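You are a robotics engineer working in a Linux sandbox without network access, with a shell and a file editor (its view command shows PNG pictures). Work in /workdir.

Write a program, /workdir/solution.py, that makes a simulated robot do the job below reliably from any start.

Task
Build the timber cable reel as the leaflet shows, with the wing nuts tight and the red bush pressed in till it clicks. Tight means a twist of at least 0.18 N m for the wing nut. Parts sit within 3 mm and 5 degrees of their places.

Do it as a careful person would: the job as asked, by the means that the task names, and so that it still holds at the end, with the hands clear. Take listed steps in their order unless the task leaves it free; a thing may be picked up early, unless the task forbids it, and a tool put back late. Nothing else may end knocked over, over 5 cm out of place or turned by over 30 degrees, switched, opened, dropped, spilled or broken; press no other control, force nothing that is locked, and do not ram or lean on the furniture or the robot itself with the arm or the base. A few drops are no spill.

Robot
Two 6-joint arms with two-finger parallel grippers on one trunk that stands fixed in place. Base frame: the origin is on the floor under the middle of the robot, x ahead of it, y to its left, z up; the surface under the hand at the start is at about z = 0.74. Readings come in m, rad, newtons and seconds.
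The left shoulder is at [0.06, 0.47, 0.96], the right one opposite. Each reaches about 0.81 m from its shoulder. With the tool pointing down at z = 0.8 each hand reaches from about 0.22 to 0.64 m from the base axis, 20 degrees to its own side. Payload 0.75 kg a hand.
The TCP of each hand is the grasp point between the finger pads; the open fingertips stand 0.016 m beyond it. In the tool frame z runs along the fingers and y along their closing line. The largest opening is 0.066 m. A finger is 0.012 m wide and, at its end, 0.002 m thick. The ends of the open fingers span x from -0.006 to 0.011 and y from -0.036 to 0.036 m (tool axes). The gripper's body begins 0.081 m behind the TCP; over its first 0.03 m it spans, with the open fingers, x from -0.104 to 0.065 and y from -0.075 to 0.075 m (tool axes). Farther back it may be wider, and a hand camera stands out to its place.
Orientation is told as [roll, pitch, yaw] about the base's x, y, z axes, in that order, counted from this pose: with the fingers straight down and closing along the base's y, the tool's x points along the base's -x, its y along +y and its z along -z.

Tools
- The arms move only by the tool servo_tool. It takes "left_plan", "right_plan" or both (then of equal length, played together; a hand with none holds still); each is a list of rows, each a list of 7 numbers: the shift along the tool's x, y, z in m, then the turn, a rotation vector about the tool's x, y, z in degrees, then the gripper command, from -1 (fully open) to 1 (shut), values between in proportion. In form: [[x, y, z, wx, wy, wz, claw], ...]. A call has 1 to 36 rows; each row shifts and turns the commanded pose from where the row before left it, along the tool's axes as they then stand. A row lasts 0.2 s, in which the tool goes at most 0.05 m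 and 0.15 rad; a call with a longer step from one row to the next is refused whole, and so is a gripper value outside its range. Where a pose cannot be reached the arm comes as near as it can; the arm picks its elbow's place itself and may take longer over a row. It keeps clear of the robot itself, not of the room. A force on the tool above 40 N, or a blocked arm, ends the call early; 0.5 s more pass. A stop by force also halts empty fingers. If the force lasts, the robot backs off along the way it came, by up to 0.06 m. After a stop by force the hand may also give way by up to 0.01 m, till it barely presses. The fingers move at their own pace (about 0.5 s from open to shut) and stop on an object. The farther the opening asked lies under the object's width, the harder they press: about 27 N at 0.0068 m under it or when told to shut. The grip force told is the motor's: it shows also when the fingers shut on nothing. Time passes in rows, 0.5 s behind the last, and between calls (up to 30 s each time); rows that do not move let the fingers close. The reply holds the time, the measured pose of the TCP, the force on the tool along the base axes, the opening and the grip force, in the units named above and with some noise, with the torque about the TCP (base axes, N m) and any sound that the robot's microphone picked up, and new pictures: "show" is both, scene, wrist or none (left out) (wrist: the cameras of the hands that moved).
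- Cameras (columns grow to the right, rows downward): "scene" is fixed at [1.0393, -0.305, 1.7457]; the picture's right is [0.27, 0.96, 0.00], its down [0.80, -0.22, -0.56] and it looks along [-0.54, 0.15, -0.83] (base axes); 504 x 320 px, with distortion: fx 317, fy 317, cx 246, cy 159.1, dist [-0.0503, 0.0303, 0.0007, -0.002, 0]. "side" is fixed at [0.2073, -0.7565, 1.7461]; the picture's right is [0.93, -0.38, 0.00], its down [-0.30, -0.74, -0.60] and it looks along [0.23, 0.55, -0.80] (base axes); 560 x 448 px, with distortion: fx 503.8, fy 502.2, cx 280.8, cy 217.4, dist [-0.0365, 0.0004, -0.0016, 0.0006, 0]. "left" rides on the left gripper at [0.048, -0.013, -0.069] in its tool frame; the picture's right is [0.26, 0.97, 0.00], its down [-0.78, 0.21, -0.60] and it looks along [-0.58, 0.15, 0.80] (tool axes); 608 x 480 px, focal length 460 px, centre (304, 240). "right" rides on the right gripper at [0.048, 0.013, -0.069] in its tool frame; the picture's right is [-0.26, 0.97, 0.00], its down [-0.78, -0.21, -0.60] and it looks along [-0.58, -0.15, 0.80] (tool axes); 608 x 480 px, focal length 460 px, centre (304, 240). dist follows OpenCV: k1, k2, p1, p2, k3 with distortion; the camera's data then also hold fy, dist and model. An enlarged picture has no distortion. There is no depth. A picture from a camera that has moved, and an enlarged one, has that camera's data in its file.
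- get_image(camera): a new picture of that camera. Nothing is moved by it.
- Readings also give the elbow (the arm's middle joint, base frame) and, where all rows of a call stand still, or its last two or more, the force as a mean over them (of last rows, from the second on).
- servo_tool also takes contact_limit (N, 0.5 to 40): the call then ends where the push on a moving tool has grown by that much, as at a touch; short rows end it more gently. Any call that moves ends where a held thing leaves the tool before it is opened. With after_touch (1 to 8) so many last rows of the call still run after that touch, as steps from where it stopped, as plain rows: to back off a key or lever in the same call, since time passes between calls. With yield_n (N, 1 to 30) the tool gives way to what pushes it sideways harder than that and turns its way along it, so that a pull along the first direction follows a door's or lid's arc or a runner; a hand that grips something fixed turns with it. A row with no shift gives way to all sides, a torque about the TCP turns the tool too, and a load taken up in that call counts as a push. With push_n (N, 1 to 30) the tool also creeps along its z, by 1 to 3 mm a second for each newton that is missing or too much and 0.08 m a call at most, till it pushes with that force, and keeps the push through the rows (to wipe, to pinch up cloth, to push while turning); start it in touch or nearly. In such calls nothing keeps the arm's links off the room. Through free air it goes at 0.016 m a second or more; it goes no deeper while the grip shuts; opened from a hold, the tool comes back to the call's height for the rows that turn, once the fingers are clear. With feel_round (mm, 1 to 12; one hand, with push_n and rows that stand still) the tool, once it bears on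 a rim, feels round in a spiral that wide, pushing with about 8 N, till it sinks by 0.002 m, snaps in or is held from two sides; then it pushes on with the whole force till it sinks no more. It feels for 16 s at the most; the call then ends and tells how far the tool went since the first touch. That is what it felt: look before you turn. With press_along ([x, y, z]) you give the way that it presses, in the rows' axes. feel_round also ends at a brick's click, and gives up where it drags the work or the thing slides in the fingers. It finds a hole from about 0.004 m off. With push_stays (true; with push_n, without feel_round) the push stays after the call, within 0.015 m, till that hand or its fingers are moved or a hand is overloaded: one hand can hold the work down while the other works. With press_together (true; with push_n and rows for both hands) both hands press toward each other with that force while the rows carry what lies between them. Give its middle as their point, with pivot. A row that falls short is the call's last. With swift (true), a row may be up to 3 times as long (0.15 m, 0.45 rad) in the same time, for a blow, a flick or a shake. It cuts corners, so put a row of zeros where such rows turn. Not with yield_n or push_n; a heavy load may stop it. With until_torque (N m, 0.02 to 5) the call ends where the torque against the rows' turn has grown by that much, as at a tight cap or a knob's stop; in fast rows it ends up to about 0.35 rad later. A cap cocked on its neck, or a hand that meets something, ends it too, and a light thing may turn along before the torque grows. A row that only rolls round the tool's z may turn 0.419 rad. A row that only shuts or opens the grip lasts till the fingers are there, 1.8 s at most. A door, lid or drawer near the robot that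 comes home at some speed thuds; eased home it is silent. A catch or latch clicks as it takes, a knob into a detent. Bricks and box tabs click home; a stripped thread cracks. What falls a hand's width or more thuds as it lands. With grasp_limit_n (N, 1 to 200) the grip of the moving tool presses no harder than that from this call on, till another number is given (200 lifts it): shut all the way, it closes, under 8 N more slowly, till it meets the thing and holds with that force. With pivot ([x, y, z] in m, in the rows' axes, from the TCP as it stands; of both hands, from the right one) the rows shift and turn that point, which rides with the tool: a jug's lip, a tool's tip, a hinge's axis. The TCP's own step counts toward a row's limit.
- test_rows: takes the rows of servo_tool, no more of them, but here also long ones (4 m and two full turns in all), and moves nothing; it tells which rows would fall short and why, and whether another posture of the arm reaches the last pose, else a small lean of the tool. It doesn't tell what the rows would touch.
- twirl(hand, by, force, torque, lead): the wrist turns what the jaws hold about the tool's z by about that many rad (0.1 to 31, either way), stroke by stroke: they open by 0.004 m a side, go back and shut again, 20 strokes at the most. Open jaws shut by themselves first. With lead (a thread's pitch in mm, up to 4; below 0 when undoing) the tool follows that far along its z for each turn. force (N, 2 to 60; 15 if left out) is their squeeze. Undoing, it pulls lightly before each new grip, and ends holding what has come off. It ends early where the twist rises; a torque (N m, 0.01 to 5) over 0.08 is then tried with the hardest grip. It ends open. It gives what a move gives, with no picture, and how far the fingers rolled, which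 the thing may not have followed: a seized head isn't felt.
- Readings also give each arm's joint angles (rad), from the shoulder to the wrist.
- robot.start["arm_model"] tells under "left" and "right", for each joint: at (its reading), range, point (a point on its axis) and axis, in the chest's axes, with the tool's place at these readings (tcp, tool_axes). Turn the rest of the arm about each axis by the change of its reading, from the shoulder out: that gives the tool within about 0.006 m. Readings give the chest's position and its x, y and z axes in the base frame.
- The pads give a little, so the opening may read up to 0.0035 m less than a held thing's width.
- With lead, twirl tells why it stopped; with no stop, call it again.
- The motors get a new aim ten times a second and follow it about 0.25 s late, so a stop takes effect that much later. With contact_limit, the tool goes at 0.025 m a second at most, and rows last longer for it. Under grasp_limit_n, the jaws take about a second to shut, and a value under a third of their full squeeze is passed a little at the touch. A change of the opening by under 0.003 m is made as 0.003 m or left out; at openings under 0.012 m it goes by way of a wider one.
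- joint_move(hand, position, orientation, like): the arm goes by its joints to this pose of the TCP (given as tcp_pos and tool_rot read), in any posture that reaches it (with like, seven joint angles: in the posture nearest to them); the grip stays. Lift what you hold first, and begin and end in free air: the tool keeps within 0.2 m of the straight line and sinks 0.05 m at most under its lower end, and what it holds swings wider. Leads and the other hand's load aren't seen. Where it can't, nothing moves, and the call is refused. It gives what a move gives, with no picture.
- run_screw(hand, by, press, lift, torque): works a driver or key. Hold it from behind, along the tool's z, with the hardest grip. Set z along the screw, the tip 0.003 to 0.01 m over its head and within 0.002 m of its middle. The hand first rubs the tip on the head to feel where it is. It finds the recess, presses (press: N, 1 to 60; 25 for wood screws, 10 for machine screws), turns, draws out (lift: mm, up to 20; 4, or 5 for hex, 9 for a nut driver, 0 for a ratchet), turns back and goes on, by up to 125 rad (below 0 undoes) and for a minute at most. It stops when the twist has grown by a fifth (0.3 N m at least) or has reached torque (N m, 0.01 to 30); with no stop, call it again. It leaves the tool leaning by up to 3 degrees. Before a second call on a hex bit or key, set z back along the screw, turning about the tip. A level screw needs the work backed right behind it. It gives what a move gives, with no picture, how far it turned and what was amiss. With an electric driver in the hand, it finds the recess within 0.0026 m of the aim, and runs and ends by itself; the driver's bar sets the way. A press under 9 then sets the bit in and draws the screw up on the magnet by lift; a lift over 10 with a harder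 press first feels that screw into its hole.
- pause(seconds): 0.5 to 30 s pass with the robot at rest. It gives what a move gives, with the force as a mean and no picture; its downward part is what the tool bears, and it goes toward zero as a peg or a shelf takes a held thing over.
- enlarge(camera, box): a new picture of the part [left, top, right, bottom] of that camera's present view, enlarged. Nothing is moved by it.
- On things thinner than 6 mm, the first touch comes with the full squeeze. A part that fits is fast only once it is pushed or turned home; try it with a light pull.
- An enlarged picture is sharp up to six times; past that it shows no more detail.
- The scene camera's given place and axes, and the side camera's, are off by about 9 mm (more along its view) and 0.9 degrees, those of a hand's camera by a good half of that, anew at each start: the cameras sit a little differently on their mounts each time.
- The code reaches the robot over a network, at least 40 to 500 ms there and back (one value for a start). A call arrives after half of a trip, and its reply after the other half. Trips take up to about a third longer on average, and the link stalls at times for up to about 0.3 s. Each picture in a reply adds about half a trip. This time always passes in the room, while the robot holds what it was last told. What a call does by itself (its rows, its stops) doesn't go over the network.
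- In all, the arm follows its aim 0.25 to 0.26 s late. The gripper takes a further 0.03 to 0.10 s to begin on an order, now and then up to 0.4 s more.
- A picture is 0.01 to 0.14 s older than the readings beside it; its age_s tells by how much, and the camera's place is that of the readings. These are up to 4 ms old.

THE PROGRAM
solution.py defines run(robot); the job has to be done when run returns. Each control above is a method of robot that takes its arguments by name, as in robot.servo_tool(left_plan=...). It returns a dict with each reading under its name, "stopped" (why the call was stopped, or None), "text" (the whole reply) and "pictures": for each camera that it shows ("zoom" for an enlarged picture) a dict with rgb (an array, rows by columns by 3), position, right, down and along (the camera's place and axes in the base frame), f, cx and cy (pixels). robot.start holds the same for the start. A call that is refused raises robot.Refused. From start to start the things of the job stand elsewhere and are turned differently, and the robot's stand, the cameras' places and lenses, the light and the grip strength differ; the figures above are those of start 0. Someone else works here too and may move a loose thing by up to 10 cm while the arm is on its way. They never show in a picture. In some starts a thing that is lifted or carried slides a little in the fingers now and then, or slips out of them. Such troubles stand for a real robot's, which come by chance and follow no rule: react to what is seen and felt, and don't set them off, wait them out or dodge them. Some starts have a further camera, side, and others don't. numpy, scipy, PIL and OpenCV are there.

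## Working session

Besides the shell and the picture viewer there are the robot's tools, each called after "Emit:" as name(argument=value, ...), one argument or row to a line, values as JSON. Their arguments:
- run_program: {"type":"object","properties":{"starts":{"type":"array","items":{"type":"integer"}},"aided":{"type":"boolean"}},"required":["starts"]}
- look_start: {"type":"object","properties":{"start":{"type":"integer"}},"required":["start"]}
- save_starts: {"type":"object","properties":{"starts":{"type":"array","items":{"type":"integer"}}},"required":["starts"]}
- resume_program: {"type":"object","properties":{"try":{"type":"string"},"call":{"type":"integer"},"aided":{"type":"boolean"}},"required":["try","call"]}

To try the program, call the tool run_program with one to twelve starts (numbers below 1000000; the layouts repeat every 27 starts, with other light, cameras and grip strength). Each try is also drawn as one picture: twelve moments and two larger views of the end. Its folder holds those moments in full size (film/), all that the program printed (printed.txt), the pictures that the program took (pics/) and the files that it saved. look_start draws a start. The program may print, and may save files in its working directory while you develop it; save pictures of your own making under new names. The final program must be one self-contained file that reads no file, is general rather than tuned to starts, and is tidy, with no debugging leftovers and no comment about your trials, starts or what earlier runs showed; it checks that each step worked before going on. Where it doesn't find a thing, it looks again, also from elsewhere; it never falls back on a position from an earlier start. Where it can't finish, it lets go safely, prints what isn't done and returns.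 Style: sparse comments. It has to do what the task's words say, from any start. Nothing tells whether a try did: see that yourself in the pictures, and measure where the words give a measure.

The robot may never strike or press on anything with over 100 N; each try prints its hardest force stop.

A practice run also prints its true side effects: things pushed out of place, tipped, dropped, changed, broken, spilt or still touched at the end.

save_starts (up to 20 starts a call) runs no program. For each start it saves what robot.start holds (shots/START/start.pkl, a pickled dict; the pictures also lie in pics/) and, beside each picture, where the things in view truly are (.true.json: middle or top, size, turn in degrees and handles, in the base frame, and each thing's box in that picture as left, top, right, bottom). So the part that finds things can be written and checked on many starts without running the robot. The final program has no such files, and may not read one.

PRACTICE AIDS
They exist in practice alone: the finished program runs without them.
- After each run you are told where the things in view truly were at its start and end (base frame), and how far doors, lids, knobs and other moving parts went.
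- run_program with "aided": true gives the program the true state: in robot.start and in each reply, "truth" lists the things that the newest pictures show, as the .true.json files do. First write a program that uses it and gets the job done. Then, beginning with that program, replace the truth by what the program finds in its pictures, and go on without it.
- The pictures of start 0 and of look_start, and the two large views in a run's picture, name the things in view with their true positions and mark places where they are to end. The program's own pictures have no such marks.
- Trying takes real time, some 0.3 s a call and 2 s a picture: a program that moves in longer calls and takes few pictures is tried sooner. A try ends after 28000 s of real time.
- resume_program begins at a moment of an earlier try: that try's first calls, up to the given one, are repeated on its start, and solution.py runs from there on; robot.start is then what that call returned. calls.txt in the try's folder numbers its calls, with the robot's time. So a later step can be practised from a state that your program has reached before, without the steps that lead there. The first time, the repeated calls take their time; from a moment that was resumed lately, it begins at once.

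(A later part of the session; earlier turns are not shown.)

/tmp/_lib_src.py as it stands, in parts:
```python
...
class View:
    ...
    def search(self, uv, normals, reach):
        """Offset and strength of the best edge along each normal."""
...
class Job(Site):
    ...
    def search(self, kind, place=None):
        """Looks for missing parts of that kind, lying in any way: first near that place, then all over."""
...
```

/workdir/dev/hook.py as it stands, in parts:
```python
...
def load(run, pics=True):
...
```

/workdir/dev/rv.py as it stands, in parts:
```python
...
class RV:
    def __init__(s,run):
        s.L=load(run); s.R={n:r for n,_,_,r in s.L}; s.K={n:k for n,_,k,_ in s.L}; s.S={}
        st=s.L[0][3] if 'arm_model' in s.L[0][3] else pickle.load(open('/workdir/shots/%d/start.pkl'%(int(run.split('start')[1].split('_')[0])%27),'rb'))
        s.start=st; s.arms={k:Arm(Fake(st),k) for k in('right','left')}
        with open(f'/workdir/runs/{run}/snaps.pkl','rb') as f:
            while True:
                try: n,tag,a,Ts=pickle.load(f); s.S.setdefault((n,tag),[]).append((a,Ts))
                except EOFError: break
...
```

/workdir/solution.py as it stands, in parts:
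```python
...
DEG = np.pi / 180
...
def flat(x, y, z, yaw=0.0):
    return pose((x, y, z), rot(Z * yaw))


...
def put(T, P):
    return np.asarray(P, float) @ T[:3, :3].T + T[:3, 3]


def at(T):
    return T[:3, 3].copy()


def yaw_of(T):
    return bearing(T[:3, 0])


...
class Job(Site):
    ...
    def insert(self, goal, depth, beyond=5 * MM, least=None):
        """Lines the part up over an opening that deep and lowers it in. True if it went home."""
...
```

View /workdir/v/a.png

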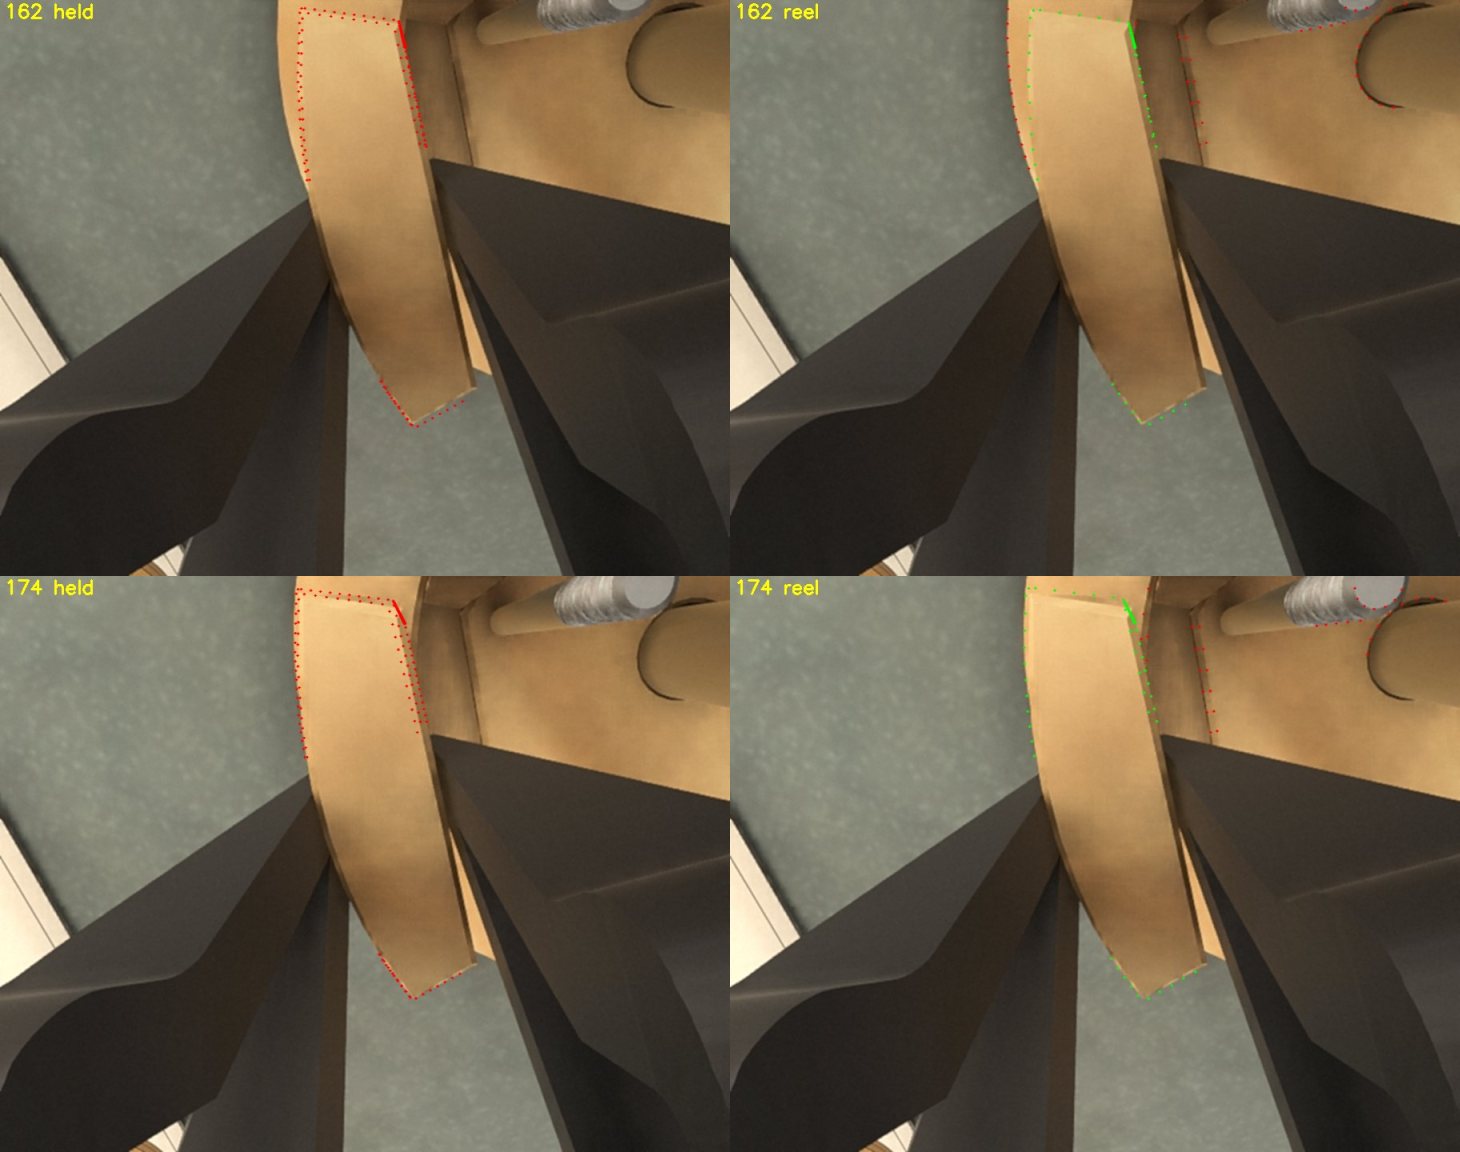

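```bash
cd /workdir; cat > dev/ins.py <<'E'
import sys,re,glob
pat=sys.argv[1]; kind=sys.argv[2]
for d in sorted(glob.glob(pat)):
    cur=None; out=[]; 
    for l in open(d+'/dbg.txt'):
        w=l.split()
        if len(w)<3: continue
        if w[2]=='pick':
            cur=None
            if kind in l and 'right' in l: cur=[w[0]+'t'+re.search(r'tilt (\d+)',l).group(1)]; out.append(cur)
        elif cur is not None:
            if w[2]=='settle': st=w[3]
            if w[2]=='dip': dp=w[3][:-2]
            if w[2]=='insert': cur.append('%s/s%s/d%s/z%s'%(w[3][0],st,dp,re.findall(r'-?\d+\.\d*',l.split('[')[1])[2]))
            if w[2]=='TROUBLE': cur.append('!')
    print(d[-8:],' | '.join(' '.join(c) for c in out if len(c)>1))
E
python3 dev/ins.py 'keep/027*' stave; for k in tube upper washer bush; do python3 dev/ins.py 'keep/027*' $k; done
```

```text
_start57 124t15 T/s2/d0/z1.1 | 159t15 T/s1/d0/z1.1 | 196t15 T/s3/d0/z0.8 | 233t15 T/s2/d4/z-0.8 | 272t15 T/s0/d0/z0.8 | 305t0 T/s2/d0/z0.7 | 342t15 T/s1/d0/z0.7 | 375t15 F/s6/d8/z6.3 F/s3/d8/z6. F/s6/d8/z6.5 F/s6/d8/z7.4 F/s2/d8/z6. T/s0/d0/z2.7
_start58 136t15 T/s1/d0/z0.6 | 175t15 T/s0/d0/z0.6 | 208t15 T/s1/d0/z1.1 | 244t15 F/s4/d8/z7.2 F/s5/d8/z13.8 F/s6/d8/z10.5 F/s6/d8/z8.5 F/s0/d8/z12.5 T/s2/d0/z3.8 ! | 322t15 T/s1/d0/z0. | 356t15 T/s6/d4/z0.2 | 394t15 F/s3/d8/z15.8 F/s3/d8/z9.3 T/s0/d8/z4.4 T/s1/d4/z4. F/s3/d8/z12.8 T/s1/d0/z3.6 ! | 461t15 F/s6/d8/z11.6 T/s5/d0/z3. | 507t15 T/s6/d4/z0.5 | 551t15 T/s2/d0/z-0.2
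_start60 86t15 F/s6/d8/z10.9 T/s2/d0/z4. F/s3/d8/z10.8 T/s3/d4/z4. T/s0/d4/z3.7 F/s4/d8/z12.8 ! | 160t15 T/s2/d0/z-0. | 193t15 T/s3/d0/z0.6 | 232t15 T/s4/d0/z-0.7 | 272t15 T/s6/d0/z0.2 | 316t15 T/s1/d8/z2.7 | 357t15 F/s2/d8/z6. T/s1/d8/z5. T/s3/d4/z1.1 | 412t15 ! | 434t15 T/s1/d0/z-0.1 | 467t15 T/s2/d0/z0.7
_start61 73t15 T/s1/d0/z0.5 | 108t15 T/s3/d0/z0.1 | 147t15 F/s3/d8/z5.8 T/s4/d8/z3.3 | 195t15 ! | 205t15 T/s5/d4/z-0.5 | 248t15 T/s1/d0/z1.3 | 281t15 T/s6/d0/z-0.1 | 317t15 T/s1/d0/z-0.5 | 349t15 F/s5/d8/z7.8 T/s2/d0/z-0.9
_start65 96t15 F/s2/d8/z6.4 T/s2/d8/z1.6 | 140t15 T/s3/d0/z0.7 | 177t15 F/s5/d8/z6.3 T/s2/d4/z1.4 | 223t15 T/s6/d4/z-0.1 | 261t15 T/s0/d4/z-1.1 | 296t15 T/s0/d0/z0.8 | 332t30 F/s0/d8/z9.1 F/s0/d8/z9.6 T/s6/d8/z3.9 F/s6/d8/z6.2 F/s1/d8/z10.8 T/s1/d8/z4.4 ! | 404t15 T/s2/d4/z0.5 | 439t15 T/s2/d0/z-0.8
_start67 84t15 T/s3/d0/z0.3 | 119t15 T/s0/d0/z0.5 | 151t15 T/s5/d8/z4.6 T/s1/d8/z3.1 ! | 192t15 F/s6/d8/z8.5 T/s1/d4/z1.7 | 242t15 F/s4/d8/z6.6 F/s1/d8/z7.7 F/s1/d8/z8. F/s1/d8/z6.7 T/s1/d0/z0.2 | 312t15 T/s4/d0/z0.3 | 346t15 ! | 360t15 T/s2/d0/z0.5 | 395t15 T/s4/d0/z0.3 | 434t15 T/s3/d0/z0.2
_start69 79t15 F/s5/d8/z7.4 F/s3/d8/z7.2 F/s2/d8/z7.7 T/s4/d0/z3.4 | 140t15 T/s2/d0/z1.5 | 178t15 T/s3/d0/z1.8 | 213t15 T/s2/d8/z4.5 T/s2/d4/z4.1 F/s4/d8/z11.9 T/s2/d0/z3.2 | 278t15 T/s6/d4/z1.4 | 316t0 T/s0/d0/z1. | 349t15 T/s1/d0/z0.9 | 382t0 ! | 397t15 T/s1/d0/z1.5
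_start70 90t15 T/s3/d0/z1.1 | 126t15 T/s1/d0/z1.1 | 161t15 T/s1/d0/z1.4 | 192t15 F/s4/d8/z5.7 T/s1/d4/z0.1 | 236t15 T/s1/d0/z1.1 | 269t15 F/s5/d8/z5.8 T/s5/d0/z-0.5 | 318t30 T/s1/d0/z1. | 353t15 T/s3/d4/z0.5
_start72 81t15 T/s1/d0/z2.3 | 118t15 F/s2/d8/z8. F/s2/d8/z8.2 F/s5/d8/z7.5 F/s3/d8/z8.6 F/s1/d8/z8. F/s2/d8/z9.9 ! | 184t15 F/s0/d8/z9.7 F/s1/d8/z8.8 T/s4/d0/z2. | 231t15 T/s2/d0/z1.9 | 264t15 F/s4/d8/z9.4 T/s1/d4/z-0.2 | 330t15 T/s3/d4/z-0.1 | 371t15 T/s1/d0/z-0. | 402t15 T/s2/d0/z0.1 | 440t15 F/s6/d8/z7.5 T/s2/d0/z2.8
_start74 83t15 T/s2/d8/z5.4 T/s2/d4/z3.7 F/s1/d8/z6.3 T/s1/d4/z-0.2 | 146t15 T/s1/d0/z0.2 | 184t15 T/s3/d0/z-0.3 | 221t15 T/s2/d0/z0.1 | 257t15 T/s2/d0/z-0.4 | 290t15 T/s6/d4/z0.8 | 335t15 T/s3/d4/z0. | 371t15 T/s6/d4/z-0.2
_start57 80t0 T/s0/d0/z-0.6
_start58 93t0 T/s5/d0/z-0.2
_start60 45t0 ! | 57t0 T/s1/d0/z-0.2
_start61 44t0 T/s1/d0/z-0.3
_start65 61t15 T/s3/d0/z0.3
_start67 45t0 T/s2/d0/z0.3
_start69 46t0 T/s0/d0/z-0.7
_start70 61t0 T/s1/d0/z-0.5
_start72 34t0 F/s4/d8/z9.6 T/s4/d4/z0.6
_start74 47t0 T/s1/d0/z1.3
_start57 445t0 T/s6/d4/z4.7 T/s1/d4/z-0.4
_start58 576t0 ! | 593t0 ! | 610t0 T/s3/d0/z0.3
_start60 492t0 T/s2/d0/z-0.6
_start61 389t0 T/s3/d0/z2.4
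_start65 457t0 ! | 467t0 ! | 492t0 T/s2/d4/z2.3
_start67 453t0 T/s6/d4/z6. T/s5/d8/z-0.5
_start69 423t0 T/s1/d0/z-0.6
_start70 379t0 T/s1/d0/z0.
_start72 470t0 T/s0/d0/z0.6
_start74 400t0 T/s1/d0/z-0.9
_start57 493t0 T/s1/d0/z0.3 | 525t0 T/s4/d0/z-0.3 | 564t0 T/s2/d0/z-0. | 599t0 T/s2/d0/z0.5
_start58 645t0 T/s4/d0/z-0.4 | 681t0 T/s1/d0/z-0.1 | 715t0 T/s1/d4/z0. | 753t0 T/s1/d0/z-0.7
_start60 527t0 T/s1/d0/z-0.9 | 564t0 T/s1/d0/z-0.7 | 599t0 T/s3/d0/z-0.3 | 636t0 T/s1/d0/z0.6
_start61 413t0 T/s1/d0/z-3. | 448t0 T/s1/d0/z-1.7 | 481t0 T/s1/d4/z-1.
_start65 532t0 T/s3/d0/z0.1 | 550t30 ! | 563t0 T/s1/d8/z0.1 | 602t0 T/s1/d0/z0.4 | 639t0 T/s2/d0/z0.
_start67 508t0 T/s4/d0/z-0.1 | 544t0 T/s2/d0/z-0.8 | 581t0 T/s2/d0/z-0.4 | 616t0 T/s2/d4/z-0.3
_start69 454t0 T/s4/d0/z0.1 | 487t0 T/s1/d0/z-0.6 | 519t0 T/s3/d0/z2.2 | 558t0 T/s0/d0/z0.8
_start70 395t15 ! | 427t0 T/s4/d4/z-0.3 | 462t0 T/s1/d4/z-1.2 | 495t0 T/s1/d4/z-0.2 | 531t0 T/s1/d4/z-0.2
_start72 485t0 T/s0/d8/z1.3 | 503t0 T/s2/d4/z1.7 | 541t0 T/s2/d0/z-0.8 | 570t0 T/s1/d4/z0.
_start74 433t0 T/s2/d4/z-0.4 | 469t0 T/s1/d4/z-1. | 502t0 T/s0/d0/z-0.5 ! | 598t0 T/s3/d0/z-0.4
_start57 1029t0 T/s1/d0/z-0.2
_start58 66t0 !
_start60 
_start61 
_start65 1102t0 T/s2/d0/z0.4
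_start67 1080t0 T/s0/d0/z0.4
_start69 1040t15 T/s0/d8/z0.
_start70 
_start72 1001t15 T/s4/d0/z1.8
_start74 1007t15 T/s4/d8/z3.2
```

```bash
cd /workdir/dev; cat lib.py | head -30; cat > st.py <<'E'
import sys,re,glob,pickle
from lib import *
sys.path.insert(0,'/workdir')
from solution import *
np.set_printoptions(precision=1,suppress=True,linewidth=200,floatmode='fixed',sign=' ')
def pk(f):
    o=[]
    with open(f,'rb') as h:
        while True:
            try:o.append(pickle.load(h))
            except EOFError: return o
rows=[]
for d in sorted(glob.glob(sys.argv[1])):
    H={h['n']:h for h in pk(d+'/held.pkl') if h['kind']==1 and h['side']=='right'}
    S={s[0]:s[3] for s in pk(d+'/snaps.pkl') if s[1]=='reel' and len(s[3])==2}
    ins=[(int(l.split()[0]),l) for l in open(d+'/dbg.txt') if ' insert ' in l]
    hs={int(l.split()[0]):l for l in open(d+'/dbg.txt') if ' held ' in l}
    picks=[int(l.split()[0]) for l in open(d+'/dbg.txt') if ' pick ' in l]
    last=0
    for n,h in H.items():
        if n not in S: continue
        first=any(last<p<n for p in picks); last=n
        reel,held=S[n]
        nxt=[l for m,l in ins if n<m<n+18][:1]
        if not nxt: continue
        g=np.array([float(x) for x in re.findall(r'-?\d+\.\d*',nxt[0].split('[')[1])])
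        tr=h['truth']; fl=[t for t in tr if 'lower' in t['name']]
        st=max((t for t in tr if t['name']=='stave'),key=lambda t:t['centre'][2])
        if not fl: continue
        c=put(held,(0,0,.05)); R=flat(0,0,0,yaw_of(held))[:3,:3]
        e=((np.array(st['centre'])-fl[0]['centre'])-(c-at(reel)))*1e3@R
        dy=(st['yaw']-yaw_of(held)/DEG+180)%360-180
        dr=(fl[0]['yaw']-yaw_of(reel)/DEG+45)%90-45
        tl=(R.T@held[:3,2])[:2]/DEG
        ok=g[2]<3.5
        rows.append((ok,first,*e[:2],dy-dr,st['tilt']))
        if len(sys.argv)>2 and (first and not ok or sys.argv[2]=='all'): print(d[-2:],n,'1st' if first else '   ','ok ' if ok else 'BAD','err',e[:2],'yaw %5.1f'%(dy-dr),'tilt est',tl,'true',st['tilt'],'%.0f'%((st['foot_top_z'][1]-st['foot_top_z'][0])*1e3),'end',g[:3]@R,g[3:]@R/17.45,hs[n].split('held')[1].split(']')[0])
r=np.array(rows)
for ok in (1,0):
    for f in (1,0):
        x=r[(r[:,0]==ok)&(r[:,1]==f)]; print(ok,f,len(x),x[:,2:].mean(0),x[:,2:].std(0))
E
python3 st.py '../keep/027*' 1
```

```text
import glob
_src=''.join(open(f).read()+'\n' for f in sorted(glob.glob('/workdir/src/[a-w]_*.py')))
open('/tmp/_lib_src.py','w').write(_src)
exec(compile(_src,'/tmp/_lib_src.py','exec'))
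from hook import load,pic
import pickle,sys
np.set_printoptions(precision=2,suppress=True,linewidth=170)
class Fake:
    def __init__(s,start): s.start=start
def log(*a): pass
def snap(*a,**k): pass
57 384 1st BAD err [ 0.1  5.8] yaw  -0.9 tilt est [ 1.5  9.1] true 2 101 end [-0.3  4.5  6.3] [ 1.5  0.2 -0.1]  [0.4, 0.63, 0.52, 0.53, 0.37
58 256 1st BAD err [-1.3  0.7] yaw   0.3 tilt est [ 0.0 -0.8] true 1 101 end [ 2.1 -2.0  7.2] [-0.0 -0.1  0.4]  [0.69, 0.73, 0.74, 0.7, 0.65
58 406 1st BAD err [-0.7  1.3] yaw   0.9 tilt est [-0.2  0.6] true 1 101 end [ 2.6 -6.5 15.8] [-0.6 -0.8  0.1]  [0.45, 0.43, 0.75, 0.76, 0.75
58 468 1st BAD err [-1.1  0.2] yaw   0.4 tilt est [ 2.2 -0.2] true 2 101 end [-0.5 -2.4 11.6] [-0.6 -0.1  0.4]  [0.73, 0.76, 0.76, 0.76, 0.57
60 99 1st BAD err [-1.4  0.1] yaw   0.5 tilt est [ 1.4  0.1] true 1 100 end [-3.3  3.7 10.9] [ 0.5  0.8  1.0]  [0.77, 0.76, 0.77, 0.76, 0.77
60 366 1st BAD err [-0.3 -0.5] yaw   0.8 tilt est [-0.2  0.9] true 1 101 end [-0.2 -0.5  6.0] [-0.1 -0.5  0.4]  [0.93, 0.93, 0.82, 0.92, 0.9
61 158 1st BAD err [-1.1  0.9] yaw  -0.2 tilt est [ 1.3 -0.6] true 1 101 end [-0.0 -0.8  5.8] [-0.2 -0.2  0.3]  [0.7, 0.75, 0.74, 0.68, 0.6
61 362 1st BAD err [-1.8  0.5] yaw   0.5 tilt est [ 0.5  0.6] true 2 101 end [-2.4  0.4  7.8] [ 0.1  0.7 -0.4]  [0.62, 0.3, 0.51, 0.36, 0.36
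65 108 1st BAD err [-0.9  2.9] yaw   0.1 tilt est [ 0.5  0.3] true 1 101 end [-2.0  1.1  6.4] [-0.4  0.5  0.0]  [0.72, 0.7, 0.72, 0.54, 0.71
65 190 1st BAD err [-1.1  0.8] yaw  -0.1 tilt est [-0.1 -0.9] true 1 101 end [ 2.2 -0.3  6.3] [-0.2 -0.7 -0.3]  [0.74, 0.77, 0.75, 0.74, 0.7
65 343 1st BAD err [-1.8  1.8] yaw  -1.2 tilt est [-1.0  0.8] true 1 102 end [-1.7 -3.2  9.1] [-0.8  0.0 -0.1]  [0.78, 0.77, 0.77, 0.8, 0.75
67 162 1st BAD err [-1.3 -0.0] yaw   0.1 tilt est [ 0.8 -0.9] true 1 101 end [-0.3  4.3  4.6] [ 0.5 -0.5  0.0]  [0.82, 0.56, 0.45, 0.63, 0.63
67 205 1st BAD err [ 0.8 -1.4] yaw   0.1 tilt est [-0.3 -0.5] true 7 107 end [ 5.4 -6.7  8.5] [-0.5  0.0 -0.7]  [0.36, 0.35, 0.24, 0.24, 0.42
67 257 1st BAD err [-1.0  0.7] yaw   0.4 tilt est [-0.5 -0.6] true 1 101 end [ 0.9  0.4  6.6] [-0.2 -0.5  0.2]  [0.64, 0.64, 0.69, 0.65, 0.69
69 88 1st BAD err [ 0.7 -3.3] yaw  -0.5 tilt est [ 0.4 -9.0] true 1 101 end [-2.1  4.2  7.4] [ 0.0 -0.1 -0.4]  [0.63, 0.69, 0.7, 0.66, 0.72
69 225 1st BAD err [-0.8 -0.9] yaw   0.3 tilt est [-0.2 -0.3] true 1 101 end [ 2.3 -0.2  4.5] [ 0.1 -0.3 -0.0]  [0.53, 0.63, 0.64, 0.62, 0.66
70 201 1st BAD err [-1.3 -0.4] yaw  -0.8 tilt est [ 0.9  0.0] true 2 101 end [ 0.1  0.9  5.7] [ 0.3 -0.3  0.1]  [0.81, 0.8, 0.8, 0.79, 0.8
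70 282 1st BAD err [-0.8 -1.0] yaw  -0.6 tilt est [-0.7  0.3] true 1 100 end [-0.5  1.6  5.8] [ 0.2  0.0  0.2]  [0.77, 0.77, 0.77, 0.76, 0.77
72 126 1st BAD err [-0.7  2.0] yaw   0.5 tilt est [-0.8 -0.4] true 1 101 end [-0.3  0.5  8.0] [-0.0 -0.1  0.3]  [0.81, 0.82, 0.82, 0.83, 0.8
72 191 1st BAD err [-0.2  3.1] yaw   1.1 tilt est [-0.8 -0.1] true 1 100 end [-0.4  1.9  9.7] [ 0.4 -0.3  0.0]  [0.8, 0.85, 0.84, 0.67, 0.83
72 275 1st BAD err [-0.4 -0.5] yaw  -0.1 tilt est [-0.5 -1.0] true 1 100 end [ 3.4  0.5  9.4] [ 0.0 -0.5 -0.5]  [0.64, 0.65, 0.65, 0.34, 0.54
72 448 1st BAD err [-1.3 -0.9] yaw   0.2 tilt est [ 1.2  0.9] true 2 102 end [-2.1 10.3  7.5] [ 0.7  0.0 -0.9]  [0.51, 0.68, 0.68, 0.69, 0.44
74 95 1st BAD err [ 0.7  6.2] yaw   0.4 tilt est [ 1.7  7.9] true 1 101 end [-5.3  4.1  5.4] [ 1.1  0.2  1.8]  [0.56, 0.6, 0.66, 0.5, 0.65
1 1 63 [-0.6  0.3 -0.1  1.2] [ 0.5  0.8  0.5  0.6]
1 0 18 [-0.4 -0.0  0.0  2.7] [ 0.7  1.3  0.6  3.5]
0 1 23 [-0.7  0.8  0.1  1.5] [ 0.7  2.1  0.6  1.2]
0 0 40 [-0.6  1.4  0.2  2.7] [ 1.0  2.8  1.0  3.2]
```

```bash
cd /workdir; show(){ echo "== $1"; awk -v a=$2 -v b=$3 '$1>=a && $1<=b' keep/027_start$1/dbg.txt | cut -c1-150 | grep -v "settle\|  dip\|supported"; }; show 60 755 800; show 60 872 930;  show 70 664 700; cat > dev/stp.py <<'E'
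import sys
from hook import load
for a in sys.argv[1:]:
    s,n=a.split(':'); L=load('/workdir/keep/'+s if not s.isdigit() else '/workdir/keep/027_start'+s)
    for m,name,k,r in L:
        if m==int(n): print(a,name,len(k.get('right_plan',k.get('left_plan',[]))),r['stopped'],'|',r['text'][:420].replace('\n',' / '))
E
cd dev; python3 stp.py 60:424 65:478 60:888 60:889
```

```text
== 60
755 1340   reel 0.94 156 [ -2.   -4.4  -0.4   1.4   1.  -44.6]
755 1340   see wing nut 0.82 144 [-0.1  0.1  0.2 -1.3  0.4 46.9]
755 1340   sits wing nut [-0.   0.1  0.1 -1.3  0.4 46.9]
755 1340 === step 15 cpu 78 pics 141
755 1340 fetch wing nut inf
755 1340 shift wing nut [('left', 2.39), ('left', 3.48)]
755 1340 pick left wing nut [318.5 248.4 756. ] tilt 60 q [-0.9  0.7  1.7  0.2  1.3  0.3]
757 1349   see wing nut 0.8 130 [  0.4   1.6   1.4  10.9 -15.5 -51.9]
763 1355   touch 7.0 [-1.6 -0.7 -1.  12.   7.1 -7.5]
764 1357   grip 32.5 33.1 [-1.6 -0.7 -1.  12.   7.1 -7.5]
765 1359   width 0.0
765 1359 TROUBLE Lost('the wing nut was lost from sight')
768 1364   found wing nut 0.56 [330.1 408.3 748. ] 1 False
768 1364   found wing nut 0.45 [318.  251.3 758.5] 0 True
768 1364 === step 15 cpu 85 pics 143
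768 1364 fetch wing nut inf
768 1364 shift wing nut [('left', 0.93)]
768 1364 pick left wing nut [318.  251.3 748. ] tilt 0 q [-0.7  0.4  2.1  0.   0.6  0.3]
769 1372   see wing nut 0.78 147 [  -2.7    1.    -0.     0.1    0.7 -260.3]
772 1376   grip 32.5 33.1 [-0.4 -0.1 -0.8  1.1 -0.4  0.2]
773 1378 set left [296. -32. 854.] q [-1.1  0.8  0.9  0.   1.4  0.4]
774 1381   held [0.93, 0.93, 0.93, 0.93, 0.92] 112 [ 0.3  0.   0.   0.   0.1 -2.7]
778 1385   touch 7.0 [-0.4  0.2  0.1  4.4 -6.1 -3.4]
780 1388 === step 15 cpu 86 pics 145
780 1388 fetch wing nut 0.24
780 1388 pick right wing nut [295.7 -31.7 854. ] tilt 0 q [ 1.1  0.6  1.3 -0.   1.2  1.1]
782 1397   see wing nut 0.8 134 [ 1.5 -0.5 -3.2  1.7 -1.  -0.3]
789 1404   grip 14.8 32.8 [-1.  -0.8 -0.5  2.8 -0.3 -5.1]
792 1414   held [0.91, 0.89, 0.9, 0.72, 0.88] 77 [-0.3 -0.1 -0.6 -0.6  0.1  6.1]
792 1414   reel 0.89 74 [ -1.5  -3.4  -0.   -2.    3.8 -43.7]
798 1420   on rod 2.3461893275111834 [ 1.6 -0.1 16.4]
799 1424     started p [394.5 -79.3 879.6] q6 2.449 w 13.9 F [-1.8, -3.2, 1.5] Tz 0.06 None  sl [ 6.  17.2 -2.6  2.3  2.   3.8] 
800 1425     pulled p [394.1 -79.7 879.6] q6 2.452 w 13.9 F [12.9, 14.4, -11.1] Tz 0.0 None  sl [  2.4 -25.9 -11.8   2.6  10.2  -1.4] 
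== 60
873 1562   reel 0.35 105 [-2.9 -7.7  0.9 -8.6  4.4  4.1]
874 1564   reel 0.67 161 [-2.  -9.4 -0.2  0.   0.8 34.8]
875 1567   reel 0.55 201 [ -2.1  -8.8  -0.3  -8.3   2.4 -41.1]
876 1572   reel 0.4 228 [-3.3 -6.6  2.2 -9.1 -1.7 -4. ]
877 1576   reel 0.95 331 [-0.  -0.  -0.1  1.3  3.3  8.2]
877 1576 TROUBLE Lost('the wing nut was lost from sight')
878 1578   found wing nut 0.47 [394.9 -89.1 864.5] 0 True
878 1578 === step 15 cpu 94 pics 163
878 1578 fetch wing nut inf
878 1578 shift wing nut [('right', 0.25)]
878 1578 pick right wing nut [394.9 -89.1 854. ] tilt 0 q [ 0.8  0.6  1.2 -0.   1.3  0.5]
879 1585   see wing nut 0.85 133 [-0.8 -0.2  3.6  1.   0.5  4.4]
886 1592   grip 32.5 32.6 [ 0.2  0.4 -0.1  3.3  3.9 -0.1]
887 1594 set right [280. -58. 854.] q [ 1.1  0.5  1.5 -0.   1.2  1.8]
888 1596 TROUBLE Trouble('the right arm was stopped on its way')
888 1596 set right [ 450. -560.  740.] q [-0.2  0.5  1.9 -0.   0.8  0. ]
889 1598 TROUBLE Trouble('the right arm was stopped on its way')
889 1598 set right [ 450. -560.  740.] q [-0.2  0.5  1.9 -0.   0.8  0. ]
890 1601 TROUBLE Trouble('the right arm was stopped on its way')
890 1601 set right [ 450. -560.  740.] q [-0.2  0.5  1.9 -0.   0.8  0. ]
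891 1604   width 0.0
891 1604 TROUBLE Lost('the wing nut was lost from sight')
892 1606   found wing nut 0.31 [ 370.2 -128.1  862. ] 1 True
892 1606   found wing nut 0.3 [ 380.9 -277.   750.5] 0 True
895 1624   found wing nut 0.45 [ 381.6 -277.   750.5] 0 True
895 1624   found wing nut 0.35 [ 434.  -216.5  750.5] 0 True
895 1624 === step 15 cpu 111 pics 172
895 1624 fetch wing nut inf
895 1624 shift wing nut []
895 1624 fetch wing nut inf
895 1624 shift wing nut [('left', 4.07), ('left', 3.68)]
895 1624 pick left wing nut [340.5 415.4 748. ] tilt 105 q [-0.1  0.4  2.2 -0.2  0.8 -0.5]
897 1634   see wing nut 0.84 134 [ -0.2   0.3   1.8 -23.3 -37.2  17.1]
902 1640   grip 32.5 33.2 [ 0.6  1.1  0.3 -2.4  1.5 -1. ]
903 1642 set left [314.1 -33.3 862. ] q [-1.   0.9  0.7 -0.2  1.6 -1.3]
904 1645   held [0.91, 0.93, 0.92, 0.88, 0.92] 106 [  0.4   0.   -0.  -22.    0.4  -1.7]
912 1653   touch 19.0 [ -2.2   3.5 -20.1  33.6  25.8   5.2]
913 1654   HEARD  thud
914 1656 === step 15 cpu 114 pics 174
914 1656 fetch wing nut inf
914 1656 shift wing nut []
914 1656 fetch wing nut inf
914 1656 shift wing nut [('right', 1.51), ('right', 3.76), ('left', 2.29), ('left', 4.53)]
914 1656 pick right wing nut [311.6 -29.4 862. ] tilt 45 q [ 1.3  0.4  1.8 -1.1  0.8  1.8]
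916 1668   see wing nut 0.42 148 [  5.4  -2.1   0.6 -23.8  45.3 175. ]
917 1669   see wing nut 0.42 150 [ 20.1   2.4   0.1 132.   48.7  75.5]
917 1669 TROUBLE Lost('the wing nut was lost from sight')
918 1673   found wing nut 0.5 [308.1  13.8 748. ] 1 True
918 1673 === step 15 cpu 120 pics 177
918 1673 fetch wing nut inf
918 1673 shift wing nut []
918 1673 fetch wing nut inf
918 1673 shift wing nut [('left', 2.71), ('left', 5.28)]
918 1673 pick left wing nut [303.9   4.1 748. ] tilt 45 q [-0.8  0.8  1.7 -1.2  0.8  2.1]
920 1685   see wing nut 0.92 146 [  1.    2.   -0.7 133.1 329.   10.4]
926 1692   touch 3.0 [ 2.7 -1.4  0.7 -5.7 -6.6  5. ]
927 1693   grip 31.9 32.6 [ 2.7 -1.4  0.7 -5.7 -6.6  5. ]
928 1695   width 0.0
928 1695 TROUBLE Lost('the wing nut was lost from sight')
== 70
664 1217   held [0.93, 0.61, 0.96, 0.94, 0.5] 56 [-0.2 -0.1  0.5  0.2  0.3  0. ]
667 1220   touch 3.0 [0.1 1.6 0.8 4.1 6.2 5. ]
669 1223 === step 15 cpu 79 pics 132
669 1223 fetch wing nut inf
669 1223 shift wing nut [('right', 3.22), ('right', 3.93), ('left', 2.53), ('left', 4.8)]
669 1223 pick left wing nut [276.5  16.2 748. ] tilt 60 q [-0.9  0.8  1.5 -0.7  0.9 -1.2]
670 1228   see wing nut 0.68 134 [ 2.5 -2.6 -0.9 30.  20.  58.9]
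676 1234   touch 7.0 [ 0.4  1.7 -0.4  3.1  0.9 -0.8]
677 1237   grip 0.0 24.9 [ 0.4  1.7 -0.4  3.1  0.9 -0.8]
677 1237 TROUBLE Trouble('the fingers missed the wing nut')
679 1240 === step 15 cpu 81 pics 133
679 1240 fetch wing nut inf
679 1240 shift wing nut [('right', 3.22), ('right', 3.93), ('left', 2.55), ('left', 4.8)]
679 1240 pick left wing nut [279.1  13.7 748. ] tilt 60 q [-0.9  0.8  1.5 -0.7  0.9  1.9]
680 1247   see wing nut 0.16 140 [  -1.7  -10.9   -2.5 -251.8 -266.8  255.1]
681 1248   see wing nut 0.19 124 [ -28.8    7.2   -3.1 -137.4 -112.4 -165.9]
681 1248 TROUBLE Lost('the wing nut was lost from sight')
682 1252   found wing nut 0.53 [258.5  12.9 750.5] 0 True
682 1252   found wing nut 0.39 [ 395.7 -192.5  862. ] 1 True
682 1252   found wing nut 0.38 [ 406.5 -207.2  862. ] 1 False
682 1252 === step 15 cpu 87 pics 136
682 1252 fetch wing nut 0.44
682 1252 pick right wing nut [258.5  12.9 740. ] tilt 0 q [1.2 0.9 1.3 0.  1.  1.1]
684 1265   see wing nut 0.62 153 [ 0.2  0.  -1.6 -1.3  0.7  3.9]
690 1272   grip 14.8 33.2 [-0.4  0.4 -0.7  5.9  7.5  3. ]
693 1281   held [0.86, 0.86, 0.57, 0.86, 0.79] 71 [-0.  -0.1 -0.1 -0.4  0.   2.8]
693 1281   reel 0.75 59 [-0.4 -0.8 -0.4 -4.1  4.2 -7.8]
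695 1283   on rod 1.2904193572638167 [ 1.6 -0.1 17.6]
696 1287     started p [ 429.4 -125.6  881.7] q6 2.398 w 13.9 F [-2.4, -2.0, 6.8] Tz 0.03 None  sl [ 2.7 21.7  2.9 -1.6 -2.2 10.4] 
697 1288     pulled p [ 429.2 -125.5  881.9] q6 2.402 w 13.9 F [10.9, 10.4, -9.1] Tz 0.01 None  sl [  1.6 -29.7   0.8  -0.2  -0.1  -1.2] 
700 1292 === step 15 cpu 88 pics 138
60:424 servo_tool 17 None | clock: 760.0 / left_tcp_pos: [0.2534, 0.5015, 1.0251] / left_tool_rot: [-0.028, 0.012, -0.258] / left_contact_force: [2.6, -0.6, 0.0] / left_wrist_torque: [-0.03, -0.07, 0.03] / left_width: 0.0281 / left_grasp_force: 0.0 / left_joint angles: [-0.182, -0.524, 0.0, 2.176, 0.019, 1.511, -0.442] / left_elbow: [-0.0371, 0.4518, 1.25] / right_tcp_pos: [0.2637, 0.0382, 0.9799] / right_tool_rot: [0.051, 0.271, 2.646] / right_contact_force: [2.7, 
65:478 servo_tool 19 stopped in row 9 (right hand): the force on the tool passed its limit at 40 N (the readings are from after the stop); the commanded pose is now the measured one | clock: 886.5 / left_tcp_pos: [0.2495, 0.5073, 1.0277] / left_tool_rot: [0.004, 0.066, -0.321] / left_contact_force: [1.4, 0.0, 0.3] / left_wrist_torque: [0.03, 0.08, -0.03] / left_width: 0.0659 / left_grasp_force: 0.0 / left_joint angles: [-0.159, -0.51, 0.0, 2.161, -0.033, 1.548, -0.478] / left_elbow: [-0.0331, 0.4549, 1.2509] / right_tcp_pos: [0.6104, -0.4199, 0.8861] / right_tool_rot: [0.005, 0.065, 0.059] / right_contact_force: [-10.4
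60:888 servo_tool 14 stopped in row 5 (right hand): the force on the tool passed its limit at 40 N (the readings are from after the stop); the commanded pose is now the measured one | clock: 1595.5 / left_tcp_pos: [0.254, 0.4986, 1.0251] / left_tool_rot: [-0.033, 0.007, -0.259] / left_contact_force: [0.5, -0.2, -0.3] / left_wrist_torque: [-0.02, 0.03, -0.02] / left_width: 0.0455 / left_grasp_force: 0.1 / left_joint angles: [-0.175, -0.525, 0.0, 2.178, 0.028, 1.508, -0.435] / left_elbow: [-0.0379, 0.4531, 1.2492] / right_tcp_pos: [0.381, -0.0943, 0.8938] / right_tool_rot: [-0.068, 0.08, 0.249] / right_contact_force: [-9
60:889 servo_tool 22 stopped in row 6 (right hand): the force on the tool passed its limit at 40 N (the readings are from after the stop); the commanded pose is now the measured one | clock: 1598.2 / left_tcp_pos: [0.254, 0.4986, 1.0251] / left_tool_rot: [-0.033, 0.007, -0.259] / left_contact_force: [0.2, 0.4, -0.5] / left_wrist_torque: [0.01, -0.01, -0.01] / left_width: 0.0455 / left_grasp_force: 0.2 / left_joint angles: [-0.175, -0.525, 0.0, 2.178, 0.028, 1.508, -0.435] / left_elbow: [-0.0379, 0.4531, 1.2492] / right_tcp_pos: [0.4141, -0.1459, 0.8854] / right_tool_rot: [-0.098, 0.136, 0.214] / right_contact_force: [-
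```

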